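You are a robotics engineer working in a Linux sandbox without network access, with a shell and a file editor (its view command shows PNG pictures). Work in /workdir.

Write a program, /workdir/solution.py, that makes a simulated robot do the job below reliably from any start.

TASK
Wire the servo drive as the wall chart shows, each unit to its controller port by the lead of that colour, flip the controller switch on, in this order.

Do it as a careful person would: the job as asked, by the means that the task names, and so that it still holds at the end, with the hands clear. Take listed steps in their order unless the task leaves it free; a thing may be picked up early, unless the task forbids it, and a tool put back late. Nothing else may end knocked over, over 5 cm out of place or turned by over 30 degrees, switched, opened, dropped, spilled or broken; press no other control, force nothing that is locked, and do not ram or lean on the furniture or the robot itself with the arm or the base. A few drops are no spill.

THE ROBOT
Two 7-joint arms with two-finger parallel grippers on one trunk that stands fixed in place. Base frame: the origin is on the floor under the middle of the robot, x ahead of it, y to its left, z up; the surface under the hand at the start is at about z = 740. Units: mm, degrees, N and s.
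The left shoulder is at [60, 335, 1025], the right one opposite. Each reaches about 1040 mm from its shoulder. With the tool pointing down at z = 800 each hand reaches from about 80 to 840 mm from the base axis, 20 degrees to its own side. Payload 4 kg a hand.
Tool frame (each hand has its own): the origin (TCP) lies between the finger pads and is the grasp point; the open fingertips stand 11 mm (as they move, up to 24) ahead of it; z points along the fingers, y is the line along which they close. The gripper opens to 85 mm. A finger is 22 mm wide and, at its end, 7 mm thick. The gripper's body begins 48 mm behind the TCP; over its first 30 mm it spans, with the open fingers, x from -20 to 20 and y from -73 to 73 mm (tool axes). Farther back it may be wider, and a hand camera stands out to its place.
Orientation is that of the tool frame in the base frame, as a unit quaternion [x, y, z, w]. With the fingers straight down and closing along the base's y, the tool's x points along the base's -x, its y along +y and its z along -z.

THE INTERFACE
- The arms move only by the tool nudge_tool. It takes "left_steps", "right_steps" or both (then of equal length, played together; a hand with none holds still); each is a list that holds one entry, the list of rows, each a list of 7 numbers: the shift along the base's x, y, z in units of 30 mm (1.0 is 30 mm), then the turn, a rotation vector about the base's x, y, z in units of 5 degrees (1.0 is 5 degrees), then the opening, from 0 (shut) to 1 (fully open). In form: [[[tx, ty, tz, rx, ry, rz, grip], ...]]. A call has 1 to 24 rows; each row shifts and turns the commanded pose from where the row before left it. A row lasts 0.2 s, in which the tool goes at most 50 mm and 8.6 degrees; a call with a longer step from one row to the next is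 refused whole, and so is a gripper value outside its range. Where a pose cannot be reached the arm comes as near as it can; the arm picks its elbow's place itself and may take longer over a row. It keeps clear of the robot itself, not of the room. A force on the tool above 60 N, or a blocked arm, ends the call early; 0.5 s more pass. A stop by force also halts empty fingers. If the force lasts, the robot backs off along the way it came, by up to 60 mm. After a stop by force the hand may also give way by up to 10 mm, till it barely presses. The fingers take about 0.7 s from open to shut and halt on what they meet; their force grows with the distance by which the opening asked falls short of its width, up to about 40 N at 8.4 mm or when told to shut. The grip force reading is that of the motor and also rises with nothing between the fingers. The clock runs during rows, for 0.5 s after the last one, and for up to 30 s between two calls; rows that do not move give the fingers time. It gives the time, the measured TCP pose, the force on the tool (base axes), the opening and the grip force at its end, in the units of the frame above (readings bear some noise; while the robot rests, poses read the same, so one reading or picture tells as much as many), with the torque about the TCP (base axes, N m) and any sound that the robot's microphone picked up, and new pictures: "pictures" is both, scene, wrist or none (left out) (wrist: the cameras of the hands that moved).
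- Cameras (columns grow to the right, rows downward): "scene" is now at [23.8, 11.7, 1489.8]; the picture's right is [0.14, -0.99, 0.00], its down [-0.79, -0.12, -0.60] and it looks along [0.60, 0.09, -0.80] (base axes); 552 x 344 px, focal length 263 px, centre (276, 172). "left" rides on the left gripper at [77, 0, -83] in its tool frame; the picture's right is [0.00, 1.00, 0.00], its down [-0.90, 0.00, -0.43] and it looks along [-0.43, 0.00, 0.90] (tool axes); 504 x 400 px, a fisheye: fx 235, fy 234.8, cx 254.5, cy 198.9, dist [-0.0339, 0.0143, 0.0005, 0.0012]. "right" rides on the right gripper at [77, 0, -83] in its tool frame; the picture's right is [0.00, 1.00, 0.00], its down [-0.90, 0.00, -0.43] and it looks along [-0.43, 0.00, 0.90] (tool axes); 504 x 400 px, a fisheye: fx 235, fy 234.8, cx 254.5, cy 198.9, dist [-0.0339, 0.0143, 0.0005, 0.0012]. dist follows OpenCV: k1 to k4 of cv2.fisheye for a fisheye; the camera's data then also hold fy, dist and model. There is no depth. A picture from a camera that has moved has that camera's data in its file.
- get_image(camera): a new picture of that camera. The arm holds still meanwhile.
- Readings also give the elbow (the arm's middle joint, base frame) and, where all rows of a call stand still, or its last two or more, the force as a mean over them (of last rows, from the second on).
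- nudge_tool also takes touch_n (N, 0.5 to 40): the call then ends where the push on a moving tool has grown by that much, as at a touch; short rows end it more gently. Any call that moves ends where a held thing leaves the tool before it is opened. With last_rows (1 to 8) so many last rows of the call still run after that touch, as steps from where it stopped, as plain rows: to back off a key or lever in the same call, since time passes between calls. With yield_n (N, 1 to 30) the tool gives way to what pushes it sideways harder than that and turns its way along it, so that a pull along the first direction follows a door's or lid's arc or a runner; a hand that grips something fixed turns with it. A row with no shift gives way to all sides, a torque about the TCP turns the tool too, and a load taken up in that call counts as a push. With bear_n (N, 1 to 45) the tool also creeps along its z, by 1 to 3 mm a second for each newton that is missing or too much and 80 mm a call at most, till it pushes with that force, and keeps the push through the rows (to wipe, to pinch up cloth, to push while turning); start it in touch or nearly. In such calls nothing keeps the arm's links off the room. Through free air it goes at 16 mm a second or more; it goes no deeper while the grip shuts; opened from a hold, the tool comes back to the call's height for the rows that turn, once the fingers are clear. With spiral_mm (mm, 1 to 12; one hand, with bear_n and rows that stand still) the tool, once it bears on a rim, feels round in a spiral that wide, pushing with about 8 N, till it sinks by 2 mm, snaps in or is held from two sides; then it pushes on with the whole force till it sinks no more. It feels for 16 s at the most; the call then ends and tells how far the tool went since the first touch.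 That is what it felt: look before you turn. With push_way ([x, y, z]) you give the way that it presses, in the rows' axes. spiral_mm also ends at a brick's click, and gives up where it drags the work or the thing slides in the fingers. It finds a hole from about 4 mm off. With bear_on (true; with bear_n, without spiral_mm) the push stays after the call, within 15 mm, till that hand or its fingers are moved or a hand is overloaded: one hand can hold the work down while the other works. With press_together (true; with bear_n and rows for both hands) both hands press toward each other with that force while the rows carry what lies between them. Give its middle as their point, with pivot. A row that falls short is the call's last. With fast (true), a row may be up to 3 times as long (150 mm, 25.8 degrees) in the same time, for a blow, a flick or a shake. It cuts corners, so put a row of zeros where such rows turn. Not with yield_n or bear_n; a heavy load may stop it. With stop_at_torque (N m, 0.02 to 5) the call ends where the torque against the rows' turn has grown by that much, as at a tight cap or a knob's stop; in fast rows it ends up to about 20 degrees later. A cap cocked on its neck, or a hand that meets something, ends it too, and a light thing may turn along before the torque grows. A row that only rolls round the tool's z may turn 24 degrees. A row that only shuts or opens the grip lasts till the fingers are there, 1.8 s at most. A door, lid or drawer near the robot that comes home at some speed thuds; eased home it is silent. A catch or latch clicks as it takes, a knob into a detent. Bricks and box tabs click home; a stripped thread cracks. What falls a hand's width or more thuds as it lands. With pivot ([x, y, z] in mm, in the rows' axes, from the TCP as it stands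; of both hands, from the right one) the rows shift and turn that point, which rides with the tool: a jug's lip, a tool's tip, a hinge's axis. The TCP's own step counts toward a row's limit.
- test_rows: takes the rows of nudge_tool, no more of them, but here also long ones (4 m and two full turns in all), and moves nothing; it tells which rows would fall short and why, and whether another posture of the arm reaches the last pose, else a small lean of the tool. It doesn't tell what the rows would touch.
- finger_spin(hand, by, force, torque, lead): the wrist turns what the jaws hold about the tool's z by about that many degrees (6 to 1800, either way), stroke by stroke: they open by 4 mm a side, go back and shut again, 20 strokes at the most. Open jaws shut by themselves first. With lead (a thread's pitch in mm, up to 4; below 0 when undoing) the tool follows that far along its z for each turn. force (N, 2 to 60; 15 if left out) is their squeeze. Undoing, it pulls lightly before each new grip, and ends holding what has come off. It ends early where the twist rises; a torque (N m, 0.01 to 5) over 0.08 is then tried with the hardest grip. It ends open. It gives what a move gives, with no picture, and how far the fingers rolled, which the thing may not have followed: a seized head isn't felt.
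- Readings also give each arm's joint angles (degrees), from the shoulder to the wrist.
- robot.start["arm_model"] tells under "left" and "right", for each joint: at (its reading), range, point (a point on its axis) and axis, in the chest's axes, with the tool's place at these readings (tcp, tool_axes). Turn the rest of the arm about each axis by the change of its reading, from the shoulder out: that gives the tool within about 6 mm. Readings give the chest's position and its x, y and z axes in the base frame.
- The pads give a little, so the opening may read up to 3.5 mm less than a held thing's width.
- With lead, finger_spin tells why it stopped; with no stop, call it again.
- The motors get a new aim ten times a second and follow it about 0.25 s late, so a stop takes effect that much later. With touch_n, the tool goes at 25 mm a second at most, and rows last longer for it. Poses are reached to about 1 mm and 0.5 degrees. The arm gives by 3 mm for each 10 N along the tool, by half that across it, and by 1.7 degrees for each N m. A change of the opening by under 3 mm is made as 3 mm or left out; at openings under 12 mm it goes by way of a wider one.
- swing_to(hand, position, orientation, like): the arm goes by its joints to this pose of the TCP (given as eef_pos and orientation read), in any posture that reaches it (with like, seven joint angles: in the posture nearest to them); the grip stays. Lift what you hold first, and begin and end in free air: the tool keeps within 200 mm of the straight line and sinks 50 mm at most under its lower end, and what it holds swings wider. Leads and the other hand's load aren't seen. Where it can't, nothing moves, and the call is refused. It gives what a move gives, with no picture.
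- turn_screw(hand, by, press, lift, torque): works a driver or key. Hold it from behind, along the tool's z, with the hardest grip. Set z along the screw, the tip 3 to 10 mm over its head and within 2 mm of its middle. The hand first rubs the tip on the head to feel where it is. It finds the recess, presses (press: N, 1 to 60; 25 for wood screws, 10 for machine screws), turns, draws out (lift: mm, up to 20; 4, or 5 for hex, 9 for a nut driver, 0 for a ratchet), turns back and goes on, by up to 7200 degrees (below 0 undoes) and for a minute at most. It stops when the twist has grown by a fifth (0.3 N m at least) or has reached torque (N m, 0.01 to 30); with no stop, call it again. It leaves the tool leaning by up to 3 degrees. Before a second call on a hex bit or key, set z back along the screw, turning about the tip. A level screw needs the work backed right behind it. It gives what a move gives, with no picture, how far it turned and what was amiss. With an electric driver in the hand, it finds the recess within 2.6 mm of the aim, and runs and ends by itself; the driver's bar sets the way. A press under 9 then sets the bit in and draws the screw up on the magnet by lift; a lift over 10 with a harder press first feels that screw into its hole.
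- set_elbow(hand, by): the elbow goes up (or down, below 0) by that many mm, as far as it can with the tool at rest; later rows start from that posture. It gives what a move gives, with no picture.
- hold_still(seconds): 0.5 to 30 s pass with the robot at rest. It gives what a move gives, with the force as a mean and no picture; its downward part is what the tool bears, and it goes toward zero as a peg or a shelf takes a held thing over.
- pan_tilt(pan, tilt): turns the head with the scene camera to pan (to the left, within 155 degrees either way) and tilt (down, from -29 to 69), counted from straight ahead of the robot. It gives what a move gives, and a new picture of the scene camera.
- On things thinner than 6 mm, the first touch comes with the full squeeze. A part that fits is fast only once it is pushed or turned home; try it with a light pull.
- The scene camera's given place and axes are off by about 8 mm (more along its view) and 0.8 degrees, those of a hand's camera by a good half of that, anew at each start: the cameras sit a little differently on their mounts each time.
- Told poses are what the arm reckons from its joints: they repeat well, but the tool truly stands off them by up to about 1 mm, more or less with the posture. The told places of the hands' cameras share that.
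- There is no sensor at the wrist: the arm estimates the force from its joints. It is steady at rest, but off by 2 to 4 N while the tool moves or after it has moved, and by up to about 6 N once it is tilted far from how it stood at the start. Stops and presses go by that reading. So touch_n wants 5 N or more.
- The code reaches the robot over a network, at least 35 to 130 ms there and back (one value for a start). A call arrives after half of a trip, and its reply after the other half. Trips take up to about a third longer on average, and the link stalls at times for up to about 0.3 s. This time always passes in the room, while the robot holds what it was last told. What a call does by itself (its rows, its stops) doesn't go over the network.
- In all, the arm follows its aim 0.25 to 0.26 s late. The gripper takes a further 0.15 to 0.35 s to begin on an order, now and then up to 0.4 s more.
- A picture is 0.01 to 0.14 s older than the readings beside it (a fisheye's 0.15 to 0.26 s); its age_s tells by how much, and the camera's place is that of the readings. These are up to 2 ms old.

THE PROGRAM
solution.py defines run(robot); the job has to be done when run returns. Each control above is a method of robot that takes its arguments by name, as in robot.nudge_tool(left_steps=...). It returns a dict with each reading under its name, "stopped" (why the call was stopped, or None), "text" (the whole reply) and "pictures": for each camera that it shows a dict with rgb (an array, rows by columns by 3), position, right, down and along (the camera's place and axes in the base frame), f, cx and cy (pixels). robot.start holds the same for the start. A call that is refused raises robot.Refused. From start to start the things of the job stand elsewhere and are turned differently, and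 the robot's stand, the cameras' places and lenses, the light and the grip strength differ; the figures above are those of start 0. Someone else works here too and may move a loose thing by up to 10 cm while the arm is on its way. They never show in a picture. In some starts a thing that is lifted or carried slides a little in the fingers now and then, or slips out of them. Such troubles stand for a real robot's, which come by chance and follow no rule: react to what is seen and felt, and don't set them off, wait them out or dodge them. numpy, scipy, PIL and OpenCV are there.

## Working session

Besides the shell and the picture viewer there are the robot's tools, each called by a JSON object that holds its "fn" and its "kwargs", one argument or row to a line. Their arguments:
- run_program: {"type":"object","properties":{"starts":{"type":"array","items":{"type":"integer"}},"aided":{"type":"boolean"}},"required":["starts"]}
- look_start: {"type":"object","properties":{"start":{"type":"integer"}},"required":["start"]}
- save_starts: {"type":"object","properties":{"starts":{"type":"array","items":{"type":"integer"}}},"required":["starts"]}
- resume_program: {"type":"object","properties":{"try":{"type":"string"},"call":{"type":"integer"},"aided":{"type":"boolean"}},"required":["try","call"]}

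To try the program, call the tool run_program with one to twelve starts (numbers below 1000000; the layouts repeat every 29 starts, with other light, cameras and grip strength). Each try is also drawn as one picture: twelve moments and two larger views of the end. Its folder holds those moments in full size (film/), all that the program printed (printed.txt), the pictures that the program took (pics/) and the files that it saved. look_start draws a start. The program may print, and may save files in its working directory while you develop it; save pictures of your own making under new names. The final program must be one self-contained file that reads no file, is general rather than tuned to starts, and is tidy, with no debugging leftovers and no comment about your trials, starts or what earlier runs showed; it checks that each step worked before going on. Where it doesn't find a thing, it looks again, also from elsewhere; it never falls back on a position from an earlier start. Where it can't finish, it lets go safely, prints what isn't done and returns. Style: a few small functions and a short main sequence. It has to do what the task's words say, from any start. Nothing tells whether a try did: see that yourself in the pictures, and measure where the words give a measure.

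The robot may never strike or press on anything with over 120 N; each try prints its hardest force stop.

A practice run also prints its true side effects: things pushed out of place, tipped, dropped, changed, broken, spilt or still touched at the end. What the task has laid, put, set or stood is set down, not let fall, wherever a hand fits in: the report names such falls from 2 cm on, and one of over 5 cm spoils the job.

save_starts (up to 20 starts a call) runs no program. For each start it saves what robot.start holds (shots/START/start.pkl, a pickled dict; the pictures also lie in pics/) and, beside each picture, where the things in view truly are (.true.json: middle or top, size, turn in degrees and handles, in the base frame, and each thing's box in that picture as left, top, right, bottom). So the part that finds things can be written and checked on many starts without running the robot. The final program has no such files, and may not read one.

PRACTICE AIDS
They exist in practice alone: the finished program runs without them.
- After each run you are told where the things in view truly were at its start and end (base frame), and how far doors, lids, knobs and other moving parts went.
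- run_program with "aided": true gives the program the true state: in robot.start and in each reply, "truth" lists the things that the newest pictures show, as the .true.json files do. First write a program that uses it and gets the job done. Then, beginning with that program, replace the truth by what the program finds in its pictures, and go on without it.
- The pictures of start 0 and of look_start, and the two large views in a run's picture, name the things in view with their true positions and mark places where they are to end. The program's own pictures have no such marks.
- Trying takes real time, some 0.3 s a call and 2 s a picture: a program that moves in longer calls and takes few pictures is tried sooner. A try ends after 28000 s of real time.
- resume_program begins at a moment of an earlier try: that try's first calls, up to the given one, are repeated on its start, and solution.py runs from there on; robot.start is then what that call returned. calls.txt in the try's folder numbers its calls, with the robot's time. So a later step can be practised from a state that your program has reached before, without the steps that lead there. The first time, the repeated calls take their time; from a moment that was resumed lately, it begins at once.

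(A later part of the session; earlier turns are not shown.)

```bash
cd /workdir && sed -n 1,330p solution.py
```

```text
"""Wires each unit of the servo drive to its controller port and turns the controller on.

Millimetres and degrees in the base frame. The sockets stand in one row that faces the robot, and
the ring round each has the colour that the wall chart gives to its lead.
"""
from collections import namedtuple

import cv2
import numpy as np
from scipy import ndimage
from scipy.optimize import least_squares
from scipy.spatial.transform import Rotation

TABLE = 740.0
SOCKET_HEIGHT = 46.0
RING_RADIUS = 14.0
BENCH_DEPTH = 335.0
CORD_LENGTH = 414.0
PIN = {'green': 10.0, 'red': 10.0, 'blue': 13.0, 'black': 30.0, 'yellow': 30.0}
WIDTH = {'green': 15.0, 'red': 15.0, 'blue': 15.0, 'black': 16.0, 'yellow': 16.0}
COLOURS = list(PIN)
X, Y, Z = np.eye(3)


class Trouble(Exception):
    """A step did not work."""


class Blocked(Trouble):
    """A plug cannot be taken as it lies."""


class TooFar(Trouble):
    """No hand reaches both a plug and where it has to go."""


def turn(axes, *angles):
    """Rotation about the named base axes, in the order given."""
    matrix = np.eye(3)
    for axis, angle in zip(axes, angles):
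        matrix = Rotation.from_euler(axis, angle, degrees=True).as_matrix() @ matrix
    return matrix


def heading(yaws):
    """Level unit vectors at some angles from x."""
    angles = np.radians(yaws)
    return np.stack([np.cos(angles), np.sin(angles), 0 * angles], -1)


def bearing(vector):
    return np.degrees(np.arctan2(vector[1], vector[0]))


def grid(xs, ys, zs):
    return np.stack(np.meshgrid(xs, ys, zs, indexing='ij'), -1).squeeze()


def ramp(value, low, high):
    return np.clip((value - low) / (high - low), 0, 1)


def peaks(score, least, spacing):
    """Indices of the local maxima of an array, the highest first."""
    top = np.argwhere((score > least) & (score == ndimage.maximum_filter(score, spacing)))
    return sorted(map(tuple, top), key=lambda at: -score[at])


# ---------------------------------------------------------------- pictures

class View:
    """A picture of a hand's camera. `mount` is that camera's shift and turn from its told place."""

    FIRST_FINGER_ROW = 224

    def __init__(self, picture, mount):
        self.data, self.mount = picture, mount
        self.rgb = picture['rgb'].astype(np.float32)
        self.origin = np.array(picture['position'], float)
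        self.axes = Rotation.from_matrix(np.transpose([picture[k] for k in ('right', 'down', 'along')])).as_matrix()
        rows, columns = np.indices(self.rgb.shape[:2])
        self.usable = (rows < self.FIRST_FINGER_ROW) & (np.hypot(columns - picture['cx'], rows - picture['cy']) < 245)
        self.shares = self.colour_shares()

    def pixels(self, points, mount=None):
        mount, data = self.mount if mount is None else mount, self.data
        skew = Rotation.from_rotvec(np.radians(mount[3:])).as_matrix()
        local = ((points - self.origin) @ self.axes - mount[:3]) @ skew
        radius = np.hypot(local[..., 0], local[..., 1]) + 1e-9
        angle = np.arctan2(radius, local[..., 2])
        scale = angle * np.polyval([*data['dist'][::-1], 1], angle ** 2) / radius
        return local[..., :2] * scale[..., None] * [data['f'], data['fy']] + [data['cx'], data['cy']]

    def grey(self, points):
        """How light the picture is where the points appear."""
        return ndimage.map_coordinates(self.rgb.min(2), np.moveaxis(self.pixels(points), -1, 0)[::-1], order=1)

    def shows(self, points):
        return bool(np.isfinite(self.sample(self.rgb[..., 0], points)).all())

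    def sample(self, image, points):
        """The image's values where the points appear; NaN where they are out of sight."""
        at = self.pixels(points).reshape(-1, points.shape[-2], 2).astype(np.float32)
        image = np.where(self.usable.reshape(self.usable.shape + (1,) * (image.ndim - 2)), image, np.nan)
        planes = [cv2.remap(np.ascontiguousarray(plane, np.float32), at, None, cv2.INTER_LINEAR, borderValue=np.nan)
                  for plane in np.moveaxis(np.atleast_3d(image), -1, 0)]
        return np.stack(planes, -1).reshape(points.shape[:-1] + image.shape[2:])

    def colour_shares(self):
        """For each pixel, how far it has the colour of each lead, from 0 to 1."""
        rgb = cv2.GaussianBlur(self.rgb, (0, 0), 0.5)
        plain = rgb[self.usable]
        plain = plain[plain.sum(1) > np.percentile(plain.sum(1), 50)]
        white = np.median(plain, 0)
        red, green, blue = np.moveaxis(rgb / white, -1, 0)
        light = np.maximum(np.maximum(red, green), blue)
        tints = {'green': (green - np.maximum(red, blue)) / 0.43,
                 'red': (red - green - 1.5 * abs(green - blue)) / 0.6,
                 'blue': (blue - np.maximum(red, green)) / 0.42,
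                 'yellow': (green - blue - 0.5 * abs(red - 1.25 * green)) / 0.55}
        shares = {name: ramp(tint / np.maximum(light, 0.3), 0.2, 0.8) for name, tint in tints.items()}
        round_about = cv2.morphologyEx(np.minimum((rgb / white).min(2), 1.1), cv2.MORPH_CLOSE, np.ones((45, 45)))
        dark = ramp(light / np.maximum(round_about, 0.1), 0.7, 0.52) * ramp(round_about, 0.35, 0.48)
        shares['black'] = dark * (1 - ramp(sum(shares.values()), 0, 0.5))
        return np.dstack([shares[name] for name in COLOURS]).astype(np.float32)


# ---------------------------------------------------------------- sockets

def rings_seen(view, face, step):
    """Centres and scores of the socket rings that a view shows on the upright plane x = face."""
    span = np.arange(-18, 18.1, step)
    radius = np.hypot(*np.meshgrid(span, span))
    pattern = np.select([radius < 2.5, radius < 9, radius < RING_RADIUS], [0, 0.45, 0], 1).astype(np.float32)
    counted = ((radius < 2.5) | ((radius > 6.5) & (radius < 17.5))).astype(np.float32)
    plane = grid(face, view.origin[1] + np.arange(-420, 420, step), TABLE + SOCKET_HEIGHT + np.arange(-34, 34.1, step))
    image = view.sample(view.rgb.min(2), plane)
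    score = cv2.matchTemplate(np.nan_to_num(image), pattern, cv2.TM_CCOEFF_NORMED, mask=counted)
    half = len(span) // 2
    hidden = ndimage.maximum_filter(np.isnan(image), len(span))[half:-half, half:-half]
    score[hidden | ~(score < 1)] = 0
    return [(plane[i + half, j + half], score[i, j]) for i, j in peaks(score, 0.7, len(span) // 2)]


def find_face(views):
    """The x of the plane on which the views show the rings best."""
    def fit(face):
        return sum((score - 0.7) * ramp(abs(centre[2] - TABLE - SOCKET_HEIGHT), 9, 0)
                   for view in views for centre, score in rings_seen(view, face, 2))
    return max(np.arange(500.0, 780, 6), key=fit)


def ring_sighting(view, centre):
    """Fits a circle to a ring's rim. Gives its colour, centre and pixel, or None if it is not round."""
    angles = np.linspace(0, 2 * np.pi, 48, endpoint=False)
    spokes = np.stack([0 * angles, np.cos(angles), np.sin(angles)], -1)
    radii = np.arange(11, 17.6, 0.1)
    for _ in range(3):
        profile = view.grey(centre + spokes[:, None] * radii[:, None])
        rim = radii[ndimage.gaussian_filter1d(profile, 4, order=1, mode='nearest').argmax(1)]
        fit = least_squares(lambda q: spokes[:, 1:] @ q[:2] + q[2] - rim, [0, 0, RING_RADIUS],
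                            loss='cauchy', f_scale=0.3)
        centre = centre + [0, *fit.x[:2]]
    shares = view.sample(view.shares, centre + spokes * 11.5).mean(0)
    shares[COLOURS.index('black')] = 0.2
    if np.std(fit.fun) < 0.35 + 0.002 * np.linalg.norm(centre - view.origin) and np.isfinite(shares).all():
        return COLOURS[shares.argmax()], centre, view.pixels(centre)


def sightings(views):
    """The rings in the views of one camera."""
    face = find_face(views)
    found = [(view, ring_sighting(view, centre)) for view in views for centre, _ in rings_seen(view, face, 1)]
    return [(view, *ring) for view, ring in found if ring]


def pair_sockets(seen):
    """Per colour the two places with the most sightings, the right one first. None unless that makes ten sockets."""
    sockets = []
    for name in COLOURS:
        centres, pair = np.array([centre for _, colour, centre, _ in seen if colour == name]), []
        while len(centres) and len(pair) < 2:
            together = abs(centres[:, 1] - centres[:, 1:2]) < 25
            group = together[together.sum(1).argmax()]
            pair.append(np.median(centres[group], 0))
            centres = centres[~group]
        if len(pair) < 2:
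            return None
        sockets.append(sorted(pair, key=lambda centre: centre[1]))
    sockets = np.array(sockets)
    return sockets if np.diff(np.sort(sockets[..., 1], None)).min() > 20 else None


def adjust(seen, sockets, mount):
    """Bundle adjustment: the sockets and the camera's mount that explain one hand's sightings best."""
    matched = []
    for view, colour, centre, pixel in seen:
        off = abs(sockets[COLOURS.index(colour), :, 1] - centre[1])
        if off.min() < 20:
            doubt = 0.3 if np.linalg.norm(centre - view.origin) < 260 else 0.9
            matched.append((view, (COLOURS.index(colour), off.argmin()), pixel, doubt))

    def row(q):
        return np.stack(np.broadcast_arrays(q[6], q[7:].reshape(-1, 2), TABLE + SOCKET_HEIGHT), -1)

    def misfit(q):
        places = row(q)
        return np.concatenate([(view.pixels(places[at], q[:6]) - pixel) / doubt for view, at, pixel, doubt in matched]
                              + [q[:3] / [3, 3, 6], q[3:6] / 0.4, (places - sockets).ravel() / 30])
    start = np.r_[mount, sockets[..., 0].mean(), sockets[..., 1].ravel()]
    best = least_squares(misfit, start, loss='soft_l1').x
    return row(best), best[:6]


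def find_hole(view, socket, square):
    """The middle of a socket's dark hole, or None if it is hidden."""
    across, up = np.meshgrid(*2 * [np.arange(-8, 8.1, 0.25)], indexing='ij')
    radius = np.hypot(across, up)
    pattern = ramp(np.maximum(abs(across) / 6, abs(up) / 4) if square else radius / 2.9, 0.8, 1.2).astype(np.float32)
    plane = socket + grid(0, *2 * [np.arange(-15, 15.1, 0.25)])
    score = cv2.matchTemplate(view.grey(plane), pattern, cv2.TM_CCOEFF_NORMED, mask=np.float32(radius < 8))
    if score.max() > 0.7:
        return plane[tuple(np.add(peaks(score, 0.7, 1)[0], len(radius) // 2))]


def finger_offset(view, place, axes, gap):
    """How far to the left of their told place a view shows the fingers: the line that mirrors their light edges."""
    middles, outward = np.arange(-5, 5.01, 0.1), np.arange(0, 9, 0.1)
    edges = []
    for side in (-1, 1):
        across = middles[:, None, None] + side * (gap / 2 + outward[:, None])
        profile = view.grey(place + np.stack(np.broadcast_arrays(11, across, np.arange(-4, 9.0)), -1) @ axes.T).mean(2)
        edges.append(np.maximum(np.gradient(profile, axis=1) * np.sign(4 - outward), 0))
    return middles[(edges[0] * edges[1]).sum(1).argmax()]

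# ---------------------------------------------------------------- leads

class Plug(namedtuple('Plug', 'colour centre yaw pitch')):
    """The middle of a plug's body and the way its pin points; pitch is upward."""

    @property
    def axes(self):
        return turn('yz', -self.pitch, self.yaw)

    def among(self, plugs, within=25):
        """The first of some plugs that lies close to this one, or None."""
        return next((plug for plug in plugs if np.linalg.norm(plug.centre - self.centre) < within), None)


def agreed(views, points):
    """Per colour, how surely there is a lead at the points: all near views have to show it there."""
    shares = np.array([view.sample(view.shares, points) for view in views])
    distance = np.array([np.linalg.norm(points - view.origin, axis=-1) for view in views])
    distance[np.isnan(shares[..., 0])] = np.inf
    second = np.sort(distance, 0)[1]
    shares[distance > 1.25 * second] = 1
    return np.where(np.isfinite(second)[..., None], np.fmin.reduce(shares, 0), 0)


class Scan:
    """What some views show of the leads over a part of the bench."""

    STEP = 2.0

    def __init__(self, views, low, high):
        self.views, self.found = views, {}
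        self.heights = TABLE + np.r_[-18, -10, -4, 2:52:4]
        self.points = grid(*(np.arange(a, b, self.STEP) for a, b in zip(low[:2], high[:2])), self.heights)
        self.shares = np.stack([agreed(views, self.points[:, :, k]) for k in range(len(self.heights))], 2)
        self.plan = self.shares.max(2)

    def lookup(self, image, points):
        """The values of a map of the scan under some points."""
        cells = (points[..., :2] - self.points[0, 0, 0, :2]) / self.STEP
        return ndimage.map_coordinates(image, np.moveaxis(cells, -1, 0), order=1)

    def room(self, colour, points):
        """How far points are, seen from above, from the leads of other colours."""
        others = np.delete(self.plan, COLOURS.index(colour), 2).max(2) > 0.5
        return self.lookup(self.STEP * ndimage.distance_transform_edt(~others), points)

    def follow(self, plug):
        """The way of a plug's cord: the smooth line from its sleeve that keeps best to its colour."""
        own = self.shares[..., COLOURS.index(plug.colour)]
        merit = ndimage.gaussian_filter(np.maximum(own.max(2), 0.4 * self.plan.max(2)), 0.7)
        merit[-12:] = 0
        bends = np.arange(-27, 28, 9.0)
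        ways, yaws, scores = (plug.centre - 24 * plug.axes[:, 0])[None, None], np.array([plug.yaw + 180]), np.zeros(1)
        for _ in range(int(CORD_LENGTH / 6)):
            yaws = (yaws[:, None] + bends).ravel()
            ends = np.repeat(ways[:, -1], len(bends), 0) + 6 * heading(yaws)
            scores = (scores[:, None] - (bends / 40) ** 2).ravel() + self.lookup(merit, ends)
            order = np.argsort(-scores)
            distinct = np.unique(np.round(np.c_[ends / 2.5, yaws / 9])[order], axis=0, return_index=True)[1]
            kept = order[np.sort(distinct)[:500]]
            ways = np.concatenate([ways[kept // len(bends)], ends[kept, None]], 1)
            yaws, scores = yaws[kept], scores[kept]
        weights = np.array([self.lookup(level, ways[0]) for level in np.moveaxis(own, 2, 0)]) ** 4 + 1e-9
        return np.c_[ways[0, :, :2], ndimage.median_filter(self.heights @ weights / weights.sum(0), 5, mode='nearest')]

    def far_end(self, plug):
        """Where the plug at the other end of a plug's cord has to lie."""
        way = self.follow(plug)
        yaw = bearing(way[-1] - way[-5])
        centre = np.r_[way[-1, :2], TABLE + 8] + 25 * heading(yaw)
        return Plug(plug.colour, np.clip(centre, self.points[0, 0, 0], self.points[-8, -1, -1]), yaw, 0)

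    def guesses(self, colour):
        """Rough plugs: places where a lead is thick and goes on to one side only."""
        own = self.shares[:, :, 3:, COLOURS.index(colour)]
        thick, yaws = ndimage.gaussian_filter(own, (2, 2, 1)), np.arange(0, 360, 10)
        lumps = [self.points[i, j, k + 3] for i, j, k in peaks(thick, 0.5, (9, 9, 40)) if i < len(thick) - 6]
        for lump in [lump for lump in lumps if len(self.near_views(lump)) > 1][:10]:
            rays = self.lookup(own.max(2), lump + heading(yaws)[:, None] * np.arange(2, 42, 2)[:, None])
            score = rays.sum(1) + np.roll(rays[:, :7].sum(1) - 0.3 * rays[:, 11:].sum(1), len(yaws) // 2)
            yaw = yaws[score.argmax()] - 180
            yield Plug(colour, lump, yaw, 0)
            if abs(yaw) > 60:
                yield Plug(colour, lump, yaw + 180, 0)

    def plugs(self, colour, *expected):
        """The plugs of a colour, loose or not, the clearest first."""
        if colour not in self.found:
            guesses = [(self.near_views(guess.centre), guess) for guess in (*expected, *self.guesses(colour))]
            fits = [judge_plug(views, guess) for views, guess in guesses if len(views) > 1]
            plugs = self.found[colour] = []
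            for plug, match in sorted(fits, key=lambda fit: -fit[1]):
                if match > 0.55 and all(np.linalg.norm(plug.centre - other.centre) > 14 for other in plugs):
                    plugs.append(plug)
        return self.found[colour]
```

```bash
cd /workdir && sed -n 330,660p solution.py
```

```text
        return self.found[colour]

    def near_views(self, point):
        around = point + 20 * heading(np.arange(0, 360, 90))
        showing = [view for view in self.views if view.shows(around)]
        return sorted(showing, key=lambda view: np.linalg.norm(view.origin - point))[:3]


def plug_parts(colour):
    """Corner points of a plug's body and of the sleeve behind it."""
    half, round_ = WIDTH[colour] / 2, np.linspace(0, 2 * np.pi, 8, endpoint=False)
    outline = [(a * u, b * v) for a, b in ((half, half - 3), (half - 3, half)) for u in (-1, 1) for v in (-1, 1)]
    body = [(x, y * k, z * k) for x, k in ((-15, 0.6), (-11.5, 1), (15, 1)) for y, z in outline]
    sleeve = [(x, r * np.cos(a), r * np.sin(a)) for x, r in ((-27, 3), (-14, 4.2)) for a in round_]
    return np.array(body), np.array(sleeve)


def inside(corners, pixels):
    """How far pixels lie inside the convex hull of some corners, from 0 to 1 across its edge."""
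    hull = corners[cv2.convexHull(corners.astype(np.float32), returnPoints=False)[:, 0]]
    normals = (np.roll(hull, -1, 0) - hull) @ [[0, 1], [-1, 0]]
    normals /= np.linalg.norm(normals, axis=1, keepdims=True)
    return ramp((pixels @ normals.T - (hull * normals).sum(1)).min(1), -1.2, 1.2)


def fit_plug(views, guess, parts=None):
    """Fits the outline of a plug, or of other convex parts, to some views. Gives its pose and how well it matches."""
    parts, patches = parts or plug_parts(guess.colour), []
    for view in views:
        middle, *rim = view.pixels(guess.centre + 26 * np.array([0 * X, X, Y, -X, -Y]))
        offsets = np.moveaxis(np.indices(view.usable.shape)[::-1], 0, -1) - middle
        radius = np.linalg.norm(rim - middle, axis=1).max()
        rows, columns = np.nonzero(view.usable & (np.linalg.norm(offsets, axis=-1) < radius))
        shares = view.shares[rows, columns]
        own = shares[:, COLOURS.index(guess.colour)]
        patches.append((np.c_[columns, rows], own, 1 - np.clip(shares.sum(1) - own, 0, 0.9)))
    own, weight = (np.concatenate([patch[k] for patch in patches]) for k in (1, 2))

    def cover(q):
        axes = turn('yz', -q[4], q[3])
        return np.concatenate([np.max([inside(view.pixels(q[:3] + part @ axes.T), patch[0]) for part in parts], 0)
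                               for view, patch in zip(views, patches)])
    best = least_squares(lambda q: np.r_[(cover(q) - own) * weight, q[4] / 8], [*guess.centre, guess.yaw, guess.pitch],
                         x_scale=[1, 1, 1, 4, 4], max_nfev=25, xtol=1e-4, ftol=1e-4).x
    covered = cover(best)
    match = np.average(own, weights=covered * weight + 1e-9) - np.average(own, weights=1.001 - covered)
    return Plug(guess.colour, best[:3], (best[3] + 180) % 360 - 180, best[4]), match


def judge_plug(views, guess):
    """Fits a plug. It matches less if its colour goes on where the bare pin should be."""
    plug, match = fit_plug(views, guess)
    pin = plug.centre + plug.axes[:, 0] * np.arange(18, 25)[:, None]
    return plug, match - 0.25 * ramp(agreed(views, pin)[..., COLOURS.index(plug.colour)].mean(), 0.2, 0.8)


# ---------------------------------------------------------------- arms

def tool(yaw=0, lean=15):
    """The tool's axes: fingers down, their tips ahead by `lean`, the camera behind them."""
    return turn('yz', -lean, yaw) @ np.diag([-1.0, 1, -1])


class Hand:
    """One arm. A pose is a pair of a place and the tool's axes."""

    POSTURE = [-66, 37, -84, 101, -138, -69, -27]

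    def __init__(self, robot, name):
        self.robot, self.name, self.side = robot, name, 1 if name == 'left' else -1
        self.reply, self.opening, self.heard = robot.start, 85.0, ''
        self.mount, self.sockets = np.zeros(6), None
        self.home = (np.array([480.0, self.side * 420, TABLE + 260]), tool(0, 10))

    place = property(lambda self: np.array(self.reply[self.name + '_eef_pos']))
    axes = property(lambda self: Rotation.from_quat(self.reply[self.name + '_orientation']).as_matrix())
    force = property(lambda self: np.array(self.reply[self.name + '_wrist_force']))
    gap = property(lambda self: self.reply[self.name + '_finger_gap'])
    joints = property(lambda self: np.array(self.reply[self.name + '_joint angles']))
    twisted = property(lambda self: abs(self.joints - self.POSTURE).max() > 25)

    def row(self, shift=(0, 0, 0), rotation=(0, 0, 0)):
        return np.r_[np.divide(shift, 30), np.divide(rotation, 5), self.opening / 85].tolist()

    def rows(self, poses, step, swing):
        rows, (place, axes) = [], (self.place, self.axes)
        for next_place, next_axes in poses:
            shift, rotation = next_place - place, Rotation.from_matrix(next_axes @ axes.T).as_rotvec(degrees=True)
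            count = int(max(np.linalg.norm(shift) / step, np.linalg.norm(rotation) / swing)) + 1
            rows += [self.row(shift / count, rotation / count)] * count
            place, axes = next_place, next_axes
        return rows

    def play(self, rows, **options):
        """Runs rows; tells whether they ran to their end."""
        for first in range(0, len(rows), 24):
            self.reply = self.robot.nudge_tool(**{self.name + '_steps': [rows[first:first + 24]]}, **options)
            self.heard += ''.join(line for line in self.reply['text'].splitlines() if line.startswith('heard'))
            if self.reply['stopped']:
                return False
        return True

    def move(self, *poses, step=45, rest=2, **options):
        """Goes through poses; tells whether the hand got to the last one."""
        ran = self.play(self.rows(poses, step, 8) + [self.row()] * rest, **options)
        return ran and np.linalg.norm(self.place - poses[-1][0]) < 8

    def shift(self, by, step=25, rest=2, **options):
        return self.move((self.place + by, self.axes), step=step, rest=rest, **options)

    def grip(self, opening):
        if opening != self.opening:
            self.opening = opening
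            self.play([self.row()] * 3)

    def reaches(self, *poses):
        """Whether the arm can go through some poses, if need be by way of its parking place."""
        for _ in range(2):
            test = self.robot.test_rows(**{self.name + '_steps': [self.rows(poses, np.inf, np.inf)]})
            if 'every row' in test['text']:
                return True
            if not self.park():
                break
        return False

    def look(self):
        return View(self.robot.get_image(camera=self.name)['pictures'][self.name], self.mount)

    def look_from(self, poses):
        """Pictures from those of the poses that the arm gets to."""
        return [self.look() for pose in poses if self.reaches(pose) and self.move(pose)]

    def rise(self):
        """Lifts the hand clear of leads and units."""
        if self.place[2] < TABLE + 105:
            self.shift(Z * (TABLE + 115 - self.place[2]), rest=0)

    def park(self):
        """Takes the hand out of the way and the arm into its working posture. Tells whether it had to move."""
        away = np.linalg.norm(self.place - self.home[0]) > 30
        if away:
            self.rise()
            self.move(self.home, rest=0)
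            if self.twisted:
                self.unfold()
        return away

    def unfold(self):
        """Takes the posture with the elbow out and the wrist bent backward, in which the hand can turn both ways."""
        for lean in (None, 50, 35, 65):
            if lean:
                self.move((np.array([500.0, self.side * 330, TABLE + 280]), tool(0, lean)))
            try:
                self.reply = self.robot.swing_to(hand=self.name, position=self.home[0].tolist(), like=self.POSTURE,
                                                 orientation=Rotation.from_matrix(self.home[1]).as_quat().tolist())
            except self.robot.Refused:
                continue
            if not self.twisted:
                return


class Bench:
    """The two hands, and what they have seen. A seat is the hand and pose with which a plug snapped in."""

    def __init__(self, robot):
        self.hands = [Hand(robot, 'left'), Hand(robot, 'right')]
        self.sockets = self.scan = None
        self.seats = {colour: [None, None] for colour in COLOURS}

    face = property(lambda self: self.sockets[0, 0, 0])

    def use(self, hand):
        for other in self.hands:
            if other is not hand:
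                other.park()
        hand.rise()
        return hand

    def nearest(self, y):
        """The hands, first the one on the side of y."""
        return self.hands if y > 0 else self.hands[::-1]

    def search_row(self):
        """Looks from afar, then from nearer, till ten sockets are seen. Gives them, and each hand's views."""
        views, (x, height, lean) = {hand: [] for hand in self.hands}, (440, 260, 25)
        for ys in ((300, 100), (420, 260, 100), (480, 340, 200, 60)):
            for hand in self.hands:
                poses = [(np.array([x, hand.side * y, TABLE + height]), tool(0, lean)) for y in ys]
                views[hand] += self.use(hand).look_from(poses)
            sockets = pair_sockets([ring for hand in self.hands for ring in sightings(views[hand])])
            if sockets is not None:
                return sockets, views
            x, height, lean = find_face(sum(views.values(), [])) - 110, 160, 35
        raise Trouble('the ten sockets were not found')

    def find_sockets(self):
        """Lets each hand measure the row of sockets, and with it its own camera."""
        rough, far = self.search_row()
        for hand in self.hands[::-1]:
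            row = sorted(rough.reshape(-1, 3), key=lambda socket: -hand.side * socket[1])
            turns = [((row[0] + row[1]) / 2, turn('xz', *angles)) for angles in ((0, 35), (30, 0), (0, -35), (-30, 0))]
            turns += [(row[3], turn('xz', *angles)) for angles in hand.side * np.array([(0, 20), (-30, 0), (15, -35)])]
            poses = [(socket + about @ [-80, 0, 65], about @ tool()) for socket, about in turns]
            views = far[hand] + self.use(hand).look_from(poses)
            hand.sockets = rough
            for _ in range(2):
                hand.sockets, hand.mount[:] = adjust(sightings(views), hand.sockets, hand.mount)
        left, right = (hand.sockets for hand in self.hands)
        self.sockets = np.where(left[..., 1:2] > 0, left, right)

    def survey(self):
        """The scan of the whole bench from above; a new one if anything has been handled since the last."""
        if self.scan is None:
            right_end, left_end = self.sockets[..., 1].min() - 75, self.sockets[..., 1].max() + 145
            ys = np.linspace(right_end + 30, left_end - 30, 11)
            places = [np.array([self.face - (243 if k % 2 else 73), y, TABLE + 177]) for k, y in enumerate(ys)]
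            views = []
            for hand in sorted(self.hands, key=lambda hand: abs(hand.place[1])):
                own = [(place, tool(0, 0)) for place in places if self.nearest(place[1])[0] is hand]
                self.use(hand).grip(30)
                views += hand.look_from(own[::hand.side])
            self.scan = Scan(views, (self.face - 440, right_end), (self.face - 2, left_end))
        return self.scan

    def inspect(self, hand, point):
        """Scans the surroundings of a point from near by."""
        self.use(hand).grip(30)
        poses = [(point + [0, by * hand.side, 105], tool()) for by in (65, -65)] + [(point + [45, 0, 110], tool(0, 0))]
        poses = [(np.array([min(x, self.face - 45), y, max(z, TABLE + 110)]), axes) for (x, y, z), axes in poses]
        views = hand.look_from(poses)
        if len(views) < 3:
            views += hand.look_from([(place + [-25, 110 * hand.side, 20], axes) for place, axes in poses[1:]])
        if len(views) < 2:
            raise Blocked('no near view could be had')
        return Scan(views, point - 90, np.minimum(point + 90, [self.face - 2, np.inf, np.inf]))

    def loose_plugs(self, colour):
        """The plugs of a lead that lie about, the right one first. One that is hidden is traced by its cord."""
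        scan, seats, homes = self.survey(), self.seats[colour], self.sockets[COLOURS.index(colour)] - 15 * X
        plugs = [plug for plug in scan.plugs(colour) if plug.centre[0] > self.face - BENCH_DEPTH - 20
                 and np.linalg.norm(homes - 5 * X - plug.centre, axis=1).min() > 20]
        known = plugs + [Plug(colour, home, 0, 0) for home, seat in zip(homes, seats) if seat]
        if len(known) == 1:
            plugs.append(scan.far_end(known[0]))
        return sorted(plugs[:seats.count(None)], key=lambda plug: plug.centre[1])


# ---------------------------------------------------------------- handling

GRASP = np.array([-7.0, 0, 20])
SPOTS = [(0, 0), (0, 2.2), (0, -2.2), (0, 4.4), (0, -4.4), (0, 0),
         (2, 1.2), (-2, 1.2), (2, -1.2), (-2, -1.2), (0, 6.6), (0, -6.6)]


def holding(centre, offset, axes=np.eye(3)):
    """The hand's pose for a plug at `centre` that is held at `offset` from its middle."""
    return centre + axes @ offset, axes @ tool()


def raised(pose, height):
    return pose[0] + height * Z, pose[1]


def clear_of_units(bench, pose):
    """Whether the gripper and its camera stay in front of the units, or above them."""
    corners = np.vstack([grid([-11, 11], [-23, 23], 24).reshape(-1, 3), grid([-22, 22], [-60, 60], -48).reshape(-1, 3),
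                         grid([-62, 98], [-15, 15], -82).reshape(-1, 3)]) @ pose[1].T + pose[0]
    return bool(((corners[:, 0] < bench.face - 4) | (corners[:, 2] > TABLE + 125)).all())


def obstacles(scan, colour, pose, opening, own_radius):
    """How much of the room that the fingers pass on their way down is taken by leads."""
    reach = opening / 2 + 8
    body = grid(np.arange(-12, 12.1, 3), np.linspace(-reach, reach, 19), [23, 20]).reshape(-1, 3)
    points = (body @ pose[1].T + pose[0])[None] + Z * np.arange(0, 60, 3.0)[:, None, None]
    shares = agreed(scan.views, points)
    shares[:, abs(body[:, 1]) < own_radius, COLOURS.index(colour)] = 0
    return int((shares.max(2) > 0.6).any(0).sum())


def descend_and_grip(hand, pose, opening):
    """Comes down on a pose from above and shuts the fingers."""
    hand.grip(opening)
    if hand.move(raised(pose, 90), raised(pose, 45)):
        hand.move(pose, step=5, touch_n=9)
    if np.linalg.norm(hand.place - pose[0]) > 3.5:
        raise Blocked('the fingers met something on their way down')
    hand.grip(0)


def let_go(hand):
    hand.grip(26)
    hand.shift([-10, 0, 55], rest=0)


def set_down(hand, pose):
    """Lowers what the hand holds to a pose, or till it rests on something, and lets go."""
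    if hand.gap > 2:
        hand.move(raised(pose, 30), step=25, rest=0, touch_n=20)
        hand.move((np.r_[hand.place[:2], pose[0][2]], hand.axes), step=5, touch_n=8)
    let_go(hand)


def free_place(bench, scan, colour, near):
    """A place close to `near` where a plug can lie flat with room for the fingers."""
    x = np.clip(near[0], bench.face - 200, bench.face - 100 - PIN[colour])
    steps = grid(np.arange(-40, 41, 10), np.arange(-10, 31, 10), 0).reshape(-1, 3)
    places = [x, near[1], TABLE + WIDTH[colour] / 2] + steps
    room = scan.room(colour, places[:, None] + X * np.arange(-30, 20 + PIN[colour], 10)[:, None]).min(1)
    return places[(np.minimum(room, 30) - 0.1 * np.linalg.norm(places[:, :2] - near[:2], axis=1)).argmax()]


def plug_grasp(bench, scan, plug, leeway):
    """The offset from a plug and the opening with which the fingers meet nothing else."""
    offsets = [GRASP + [along, 0, up] for up in (0, 3.5) for along in (0, -4)]
    poses = [holding(plug.centre, offset, plug.axes) for offset in offsets]
    choices = [(max(obstacles(scan, plug.colour, pose, opening, 13), 3), offset, opening)
               for offset, pose in zip(offsets, poses) if clear_of_units(bench, pose) for opening in (30, 23)]
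    if not choices or min(choice[0] for choice in choices) > leeway:
        raise Blocked(f'the {plug.colour} plug has no room round it')
    return min(choices, key=lambda choice: choice[0])[1:]


def measure(bench, hand, seen):
    """Looks at a plug from near by. Gives the scan and the plug's exact pose."""
    scan = bench.inspect(hand, seen.centre)
    plug = seen.among(scan.plugs(seen.colour, seen))
    if plug is None:
        bench.scan = None
        if seen.among(bench.loose_plugs(seen.colour)):
            raise Blocked(f'the {seen.colour} plug is not clear to see')
```

```bash
cd /workdir && sed -n 660,962p solution.py
```

```text
            raise Blocked(f'the {seen.colour} plug is not clear to see')
        raise Trouble(f'the {seen.colour} plug is no longer where it was')
    if abs(plug.pitch) < 3.5 and plug.centre[2] < TABLE + 11:
        plug = plug._replace(centre=np.r_[plug.centre[:2], TABLE + WIDTH[plug.colour] / 2], pitch=0)
    return scan, plug


def take(bench, seen, stops, leeway):
    """Lifts a plug with a hand that can take it on through `stops`. Gives that hand and its offset from the plug."""
    def lift(plug, offset):
        place = np.array([min(plug.centre[0], bench.face - 40 - PIN[plug.colour]), plug.centre[1], TABLE + 88])
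        return holding(place, offset, turn('z', plug.yaw))
    grasp, hands = holding(seen.centre, GRASP, seen.axes), bench.nearest(seen.centre[1] + stops[-1][1])
    route = [raised(grasp, 90), grasp, lift(seen, GRASP), *(holding(stop, GRASP) for stop in stops)]
    hand = next((hand for hand in hands if bench.use(hand).reaches(*route)), None)
    if hand is None:
        raise TooFar(f'no hand can carry the {seen.colour} plug all the way')
    scan, plug = measure(bench, hand, seen)
    offset, opening = plug_grasp(bench, scan, plug, leeway)
    descend_and_grip(hand, holding(plug.centre, offset, plug.axes), opening)
    if not -2 < hand.gap - WIDTH[plug.colour] < 3.5:
        hand.grip(opening)
        raise Blocked(f'the fingers did not close on the {plug.colour} plug alone')
    carry(bench, hand, plug, offset, [lift(plug, offset)])
    return hand, offset


def put_back(bench, hand, plug, offset):
    """Lays the held plug down a little way back toward where it lay."""
    hand.rise()
    here = hand.place - offset
    back = plug.centre - here
    place = free_place(bench, bench.scan, plug.colour, here + back * min(1, 70 / np.linalg.norm(back)))
    set_down(hand, holding(place, offset))


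def carry(bench, hand, plug, offset, poses):
    """Takes the held plug through some poses; if its cord is caught, lays it down instead."""
    if not hand.move(*poses, step=25, touch_n=14):
        put_back(bench, hand, plug, offset)
        raise Trouble(f'the {plug.colour} plug was held back or lost on the way')


def lay(bench, plug, leeway, near, via=()):
    """Lays a plug down near a place, pointing at the sockets."""
    place = free_place(bench, bench.scan, plug.colour, near)
    stops = [*via, place + 70 * Z]
    hand, offset = take(bench, plug, [*stops, place], leeway)
    carry(bench, hand, plug, offset, [holding(stop, offset) for stop in stops])
    set_down(hand, holding(place, offset))


def fish(bench, colour, way):
    """Draws a plug into the open by its cord, whose way begins at that plug, and turns it toward the sockets."""
    choices = []
    for k in range(1, 36):
        ahead = (way[k - 1] - way[k + 1]) * [1, 1, 0]
        pose = (np.r_[way[k, :2], max(way[k, 2] + 14, TABLE + 24.5)], tool((bearing(ahead) + 90) % 180 - 90, 0))
        seen = bench.scan.lookup(bench.scan.plan[..., COLOURS.index(colour)], way[k - 1:k + 2]).mean() > 0.5
        if seen and way[k, 0] > bench.face - BENCH_DEPTH + 15 and clear_of_units(bench, pose):
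            choices.append((obstacles(bench.scan, colour, pose, 17, 8) + 0.3 * k, pose, ahead / np.linalg.norm(ahead)))
    for _, (place, axes), ahead in sorted(choices, key=lambda choice: choice[0])[:6]:
        goal = place - 65 * ahead
        if goal[0] < bench.face - 290:
            goal = place + 65 * ahead
        goal = np.array([min(goal[0], bench.face - 110), goal[1], TABLE + 26])
        route = [(place + 8 * Z, axes), (goal + 15 * Z, turn('z', -np.clip(bearing(ahead), -60, 60)) @ axes)]
        for hand in bench.nearest(place[1]):
            if bench.use(hand).reaches((place + 90 * Z, axes), (place, axes), *route):
                descend_and_grip(hand, (place, axes), 17)
                hand.move(*route, step=10, touch_n=14)
                hand.move((np.r_[hand.place[:2], goal[2]], hand.axes), step=5, touch_n=8)
                return let_go(hand)
    raise Trouble(f'the {colour} cord cannot be taken')


def aim(hand, socket, colour):
    """The socket, set as far to the side as the hand's camera shows its hole to be from the fingers."""
    for _ in range(2):
        view = hand.look()
        hole = find_hole(view, socket, colour == 'blue')
        if hole is None:
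            break
        socket = np.array([socket[0], hole[1] - finger_offset(view, hand.place, hand.axes, hand.gap), socket[2]])
        if abs(socket[1] - hand.place[1]) < 1.5:
            break
        hand.shift((socket[1] - hand.place[1]) * Y)
    return socket


def push_home(hand, seated, force):
    """Pushes on until the plug snaps in or slides in the fingers, then takes the push off. Tells whether it snapped."""
    for _ in range(14):
        if 'snap' in hand.heard or hand.force[0] < -force or hand.place[0] > seated[0] + 5:
            break
        hand.shift(4 * X, step=2, rest=1)
    for _ in range(3):
        if hand.force[0] < -5:
            hand.shift(0.5 * hand.force[0] * X, step=6, rest=1)
    return 'snap' in hand.heard


def insert(hand, seated, pin):
    """Touches the socket at spot after spot, and pushes where the pin goes in. Tells whether the plug snapped home."""
    hand.heard, depths, pushes = '', [], 0
    for across, up in SPOTS:
        front = (seated + [-pin - 7, across, up], tool())
        hand.move(front, step=10, rest=1)
        hand.move(front, rest=1)
        hand.shift((pin + 13) * X, step=2, touch_n=10)
        depth = hand.place[0] - (seated[0] - pin)
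        if depth > min(depths, default=0) + 2.5 or 'snap' in hand.heard:
            pushes += 1
            if push_home(hand, seated, 46):
                return True
        depths.append(depth)
        slid = hand.place[0] > seated[0] + 4 or hand.gap < 5
        hand.shift((front[0][0] - 3 - hand.place[0]) * X, step=8, rest=0)
        if pushes == 2 or slid:
            break
    return False


def plug_in(bench, plug, leeway, end):
    """Takes a plug from the bench and seats it in one of its two sockets."""
    colour, pin = plug.colour, PIN[plug.colour]
    approach = np.array([[-35 - pin, 0, 45], [-29 - pin, 0, 0], [-10, 0, 0]])
    hand, offset = take(bench, plug, bench.sockets[COLOURS.index(colour), end] + approach, leeway)
    socket = hand.sockets[COLOURS.index(colour), end]
    carry(bench, hand, plug, offset, [holding(socket + by, offset) for by in approach[:2]])
    if not insert(hand, aim(hand, socket, colour) - 15 * X + offset, pin):
        put_back(bench, hand, plug, offset)
        raise Trouble(f'the {colour} plug did not go in')
    bench.seats[colour][end] = hand, (hand.place - 2 * X, hand.axes)
    let_go(hand)


def still_seated(bench, hand, pose):
    """Grips a plug where it snapped in and presses on it. Tells whether it is there, and home."""
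    for _ in range(6):
        try:
            descend_and_grip(bench.use(hand), pose, 26)
        except Blocked:
            hand.grip(0)
        there, hand.heard = hand.gap > 12, ''
        if there:
            push_home(hand, pose[0], 25)
        firm = hand.place[0] < pose[0][0] + 2.5
        let_go(hand)
        if firm or not there:
            return there
    return False


def find_knob(bench):
    """The middle of the controller's red switch knob, and the angle between its bar and x."""
    ports = bench.sockets[[COLOURS.index('red'), COLOURS.index('green')], 1].mean(0)
    hand = bench.use(bench.nearest(ports[1])[0])
    above = np.array([ports[0] - 25, ports[1], TABLE + 215])
    views = hand.look_from([(above + hand.side * by * Y, tool(0, 25)) for by in (130, 60, -10, -80)])
    if len(views) > 1:
        points = grid(ports[0] + np.arange(2, 70.0), ports[1] + np.arange(-70, 70.0), TABLE + 116)
        knob = points[agreed(views, points)[..., COLOURS.index('red')] > 0.5]
        if len(knob) > 100:
            bar = [grid([-17, 17], [-6, 6], [-18, 2]).reshape(-1, 3)]
            fits = [fit_plug(views, Plug('red', knob.mean(0), yaw, 0), bar) for yaw in (0, -45, -90)]
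            best = max(fits, key=lambda fit: fit[1])[0]
            return np.r_[best.centre[:2], knob[0, 2]], abs((best.yaw + 90) % 180 - 90)
    raise Trouble('the switch was not found')


def turn_knob(bench, knob, angle):
    """Grips the knob's bar from above and turns it clockwise to its stop."""
    for tilt, hand in [(tilt, hand) for tilt in (0, 5, 10) for hand in bench.nearest(knob[1])]:
        tilted = turn('y', -tilt)
        poses = [(knob + tilted @ [0, 0, 18] - 5 * Z, tilted @ tool(yaw, 0)) for yaw in (-angle, -90)]
        if bench.use(hand).reaches(raised(poses[0], 70), *poses, raised(poses[1], 70)):
            hand.grip(30)
            if hand.move(raised(poses[0], 70), raised(poses[0], 35)) and hand.move(poses[0], step=5, touch_n=9):
                hand.grip(0)
                hand.move(poses[1], stop_at_torque=1.5)
                hand.grip(30)
            return hand.shift(65 * Z)
    raise Trouble('the switch is out of reach')


# ---------------------------------------------------------------- the job

def handle(bench, plug, attempt, step, *arguments):
    """Does a step with a plug, at later attempts in less room. One out of reach is first brought to the middle."""
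    try:
        try:
            step(bench, plug, 14 + 6 * attempt, *arguments)
        except TooFar:
            lay(bench, plug, 20, [bench.face - 170, 0])
    except (Blocked, TooFar) as trouble:
        print(f'Making room: {trouble}.')
        make_room(bench, plug, attempt)


def make_room(bench, plug, attempt):
    """Moves a plug of a later lead away from this one, or draws this one out by its cord."""
    later = [other for colour in COLOURS[COLOURS.index(plug.colour) + 1:] for other in bench.loose_plugs(colour)]
    neighbour = plug.among(later, 40)
    if neighbour and attempt % 3:
        handle(bench, neighbour, attempt, lay, neighbour.centre + 110 * Y)
    else:
        fish(bench, plug.colour, bench.scan.follow(plug))


def attempts(bench, count, step, colour):
    """Repeats a step, each time after a new look, until it tells that nothing is left to do."""
    for attempt in range(count):
        try:
            if step(bench, colour, attempt):
                return
        except Trouble as trouble:
            print(f'Looking again: {trouble}.')
        bench.scan = None


def both_ends(bench, colour):
    """The right and the left loose plug of a lead: twice the same if only one is loose."""
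    plugs = bench.loose_plugs(colour)
    if not plugs:
        raise Trouble(f'the {colour} lead was not found')
    return plugs[0], plugs[-1]


def put_aside(bench, colour, attempt):
    """Moves a lead to the left, plug by plug, if the bows of the leads wired before it would come down on it."""
    index, (right, left) = COLOURS.index(colour), both_ends(bench, colour)
    edge, left_end = bench.sockets[:index, :, 1].max(), bench.sockets[..., 1].max()
    clear = all(y > edge + 25 - 0.3 * max(bench.face - 100 - x, 0) for x, y, _ in (right.centre, left.centre))
    if clear and attempt == 0:
        return True
    line = max([edge] + [plug.centre[1] for other in COLOURS[:index] for plug in bench.loose_plugs(other)]) + 40
    line = min(line, left_end - 50, bench.sockets[index, 1, 1] + 190)
    if right.centre[1] > line - 20:
        return True
    if left.centre[1] < line + 55:
        via = [np.array([bench.face - 170, left_end + 100, TABLE + 85])] if right.centre[1] < line - 200 else []
        handle(bench, left, attempt, lay, left.centre * X + (line + 110) * Y, via)
    else:
        handle(bench, right, attempt, lay, left.centre * X + line * Y)


def wire(bench, colour, attempt):
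    """Seats the next plug of a lead: the one with which the lead neither crosses itself nor is dragged far."""
    seats, sockets = bench.seats[colour], bench.sockets[COLOURS.index(colour)]
    if all(seats):
        return True
    right, left = plugs = both_ends(bench, colour)
    costs = [np.linalg.norm(sockets[0] - left.centre) + 500 * (sockets[0, 1] > left.centre[1] - 45),
             np.linalg.norm(sockets[1] - right.centre) + 500 * (sockets[1, 1] < right.centre[1] + 45)]
    end = seats.index(None) if any(seats) else np.argsort(costs)[attempt % 3 // 2]
    handle(bench, plugs[end], attempt, plug_in, end)


def check_seats(bench):
    """Presses on each plug once more, and forgets the seats of those that have come out."""
    for hand in bench.hands:
        for seats in bench.seats.values():
            for end, seat in enumerate(seats):
                if seat and seat[0] is hand and not still_seated(bench, *seat):
                    seats[end] = bench.scan = None


def switch_on(bench):
    for _ in range(4):
        knob, angle = find_knob(bench)
        if angle > 75:
            return
        turn_knob(bench, knob, angle)
    raise Trouble('the switch did not turn')


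def do_job(bench):
    for hand in bench.hands:
        hand.unfold()
    bench.find_sockets()
    for colour in COLOURS[:0:-1]:
        attempts(bench, 6, put_aside, colour)
    for _ in range(3):
        for colour in COLOURS:
            attempts(bench, 8, wire, colour)
        check_seats(bench)
        if all(map(all, bench.seats.values())):
            return switch_on(bench)
    raise Trouble('not all leads could be wired')


def run(robot):
    bench = Bench(robot)
    try:
        do_job(bench)
    except (Trouble, robot.Refused) as trouble:
        unwired = [colour for colour, seats in bench.seats.items() if not all(seats)]
        print(f'Not done: {trouble}. Leads not wired: {", ".join(unwired) or "none"}. The switch is not on.')
    for hand in bench.hands:
        if hand.opening == 0:
            set_down(hand, (np.r_[hand.place[:2], TABLE + 28], hand.axes))
        hand.park()
```

View /workdir/start0/pics/000_scene.png

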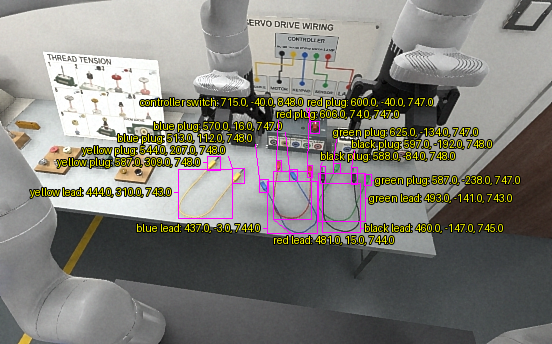

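```bash
cd /workdir && cp solution.py tmp/solution_final_a.py && md5sum solution.py && tail -5 solution.py && ls | head -40 && ls tries 2>/dev/null | tail -5
```

```text
9d9d91fa09688d65efa531782451b720  solution.py
        print(f'Not done: {trouble}. Leads not wired: {", ".join(unwired) or "none"}. The switch is not on.')
    for hand in bench.hands:
        if hand.opening == 0:
            set_down(hand, (np.r_[hand.place[:2], TABLE + 28], hand.axes))
        hand.park()
__pycache__
build.sh
dev
lg
pics
runs
shots
solution.py
src
src_v1
src_v2
src_v3
src_v4
src_v5
start0
tmp
```

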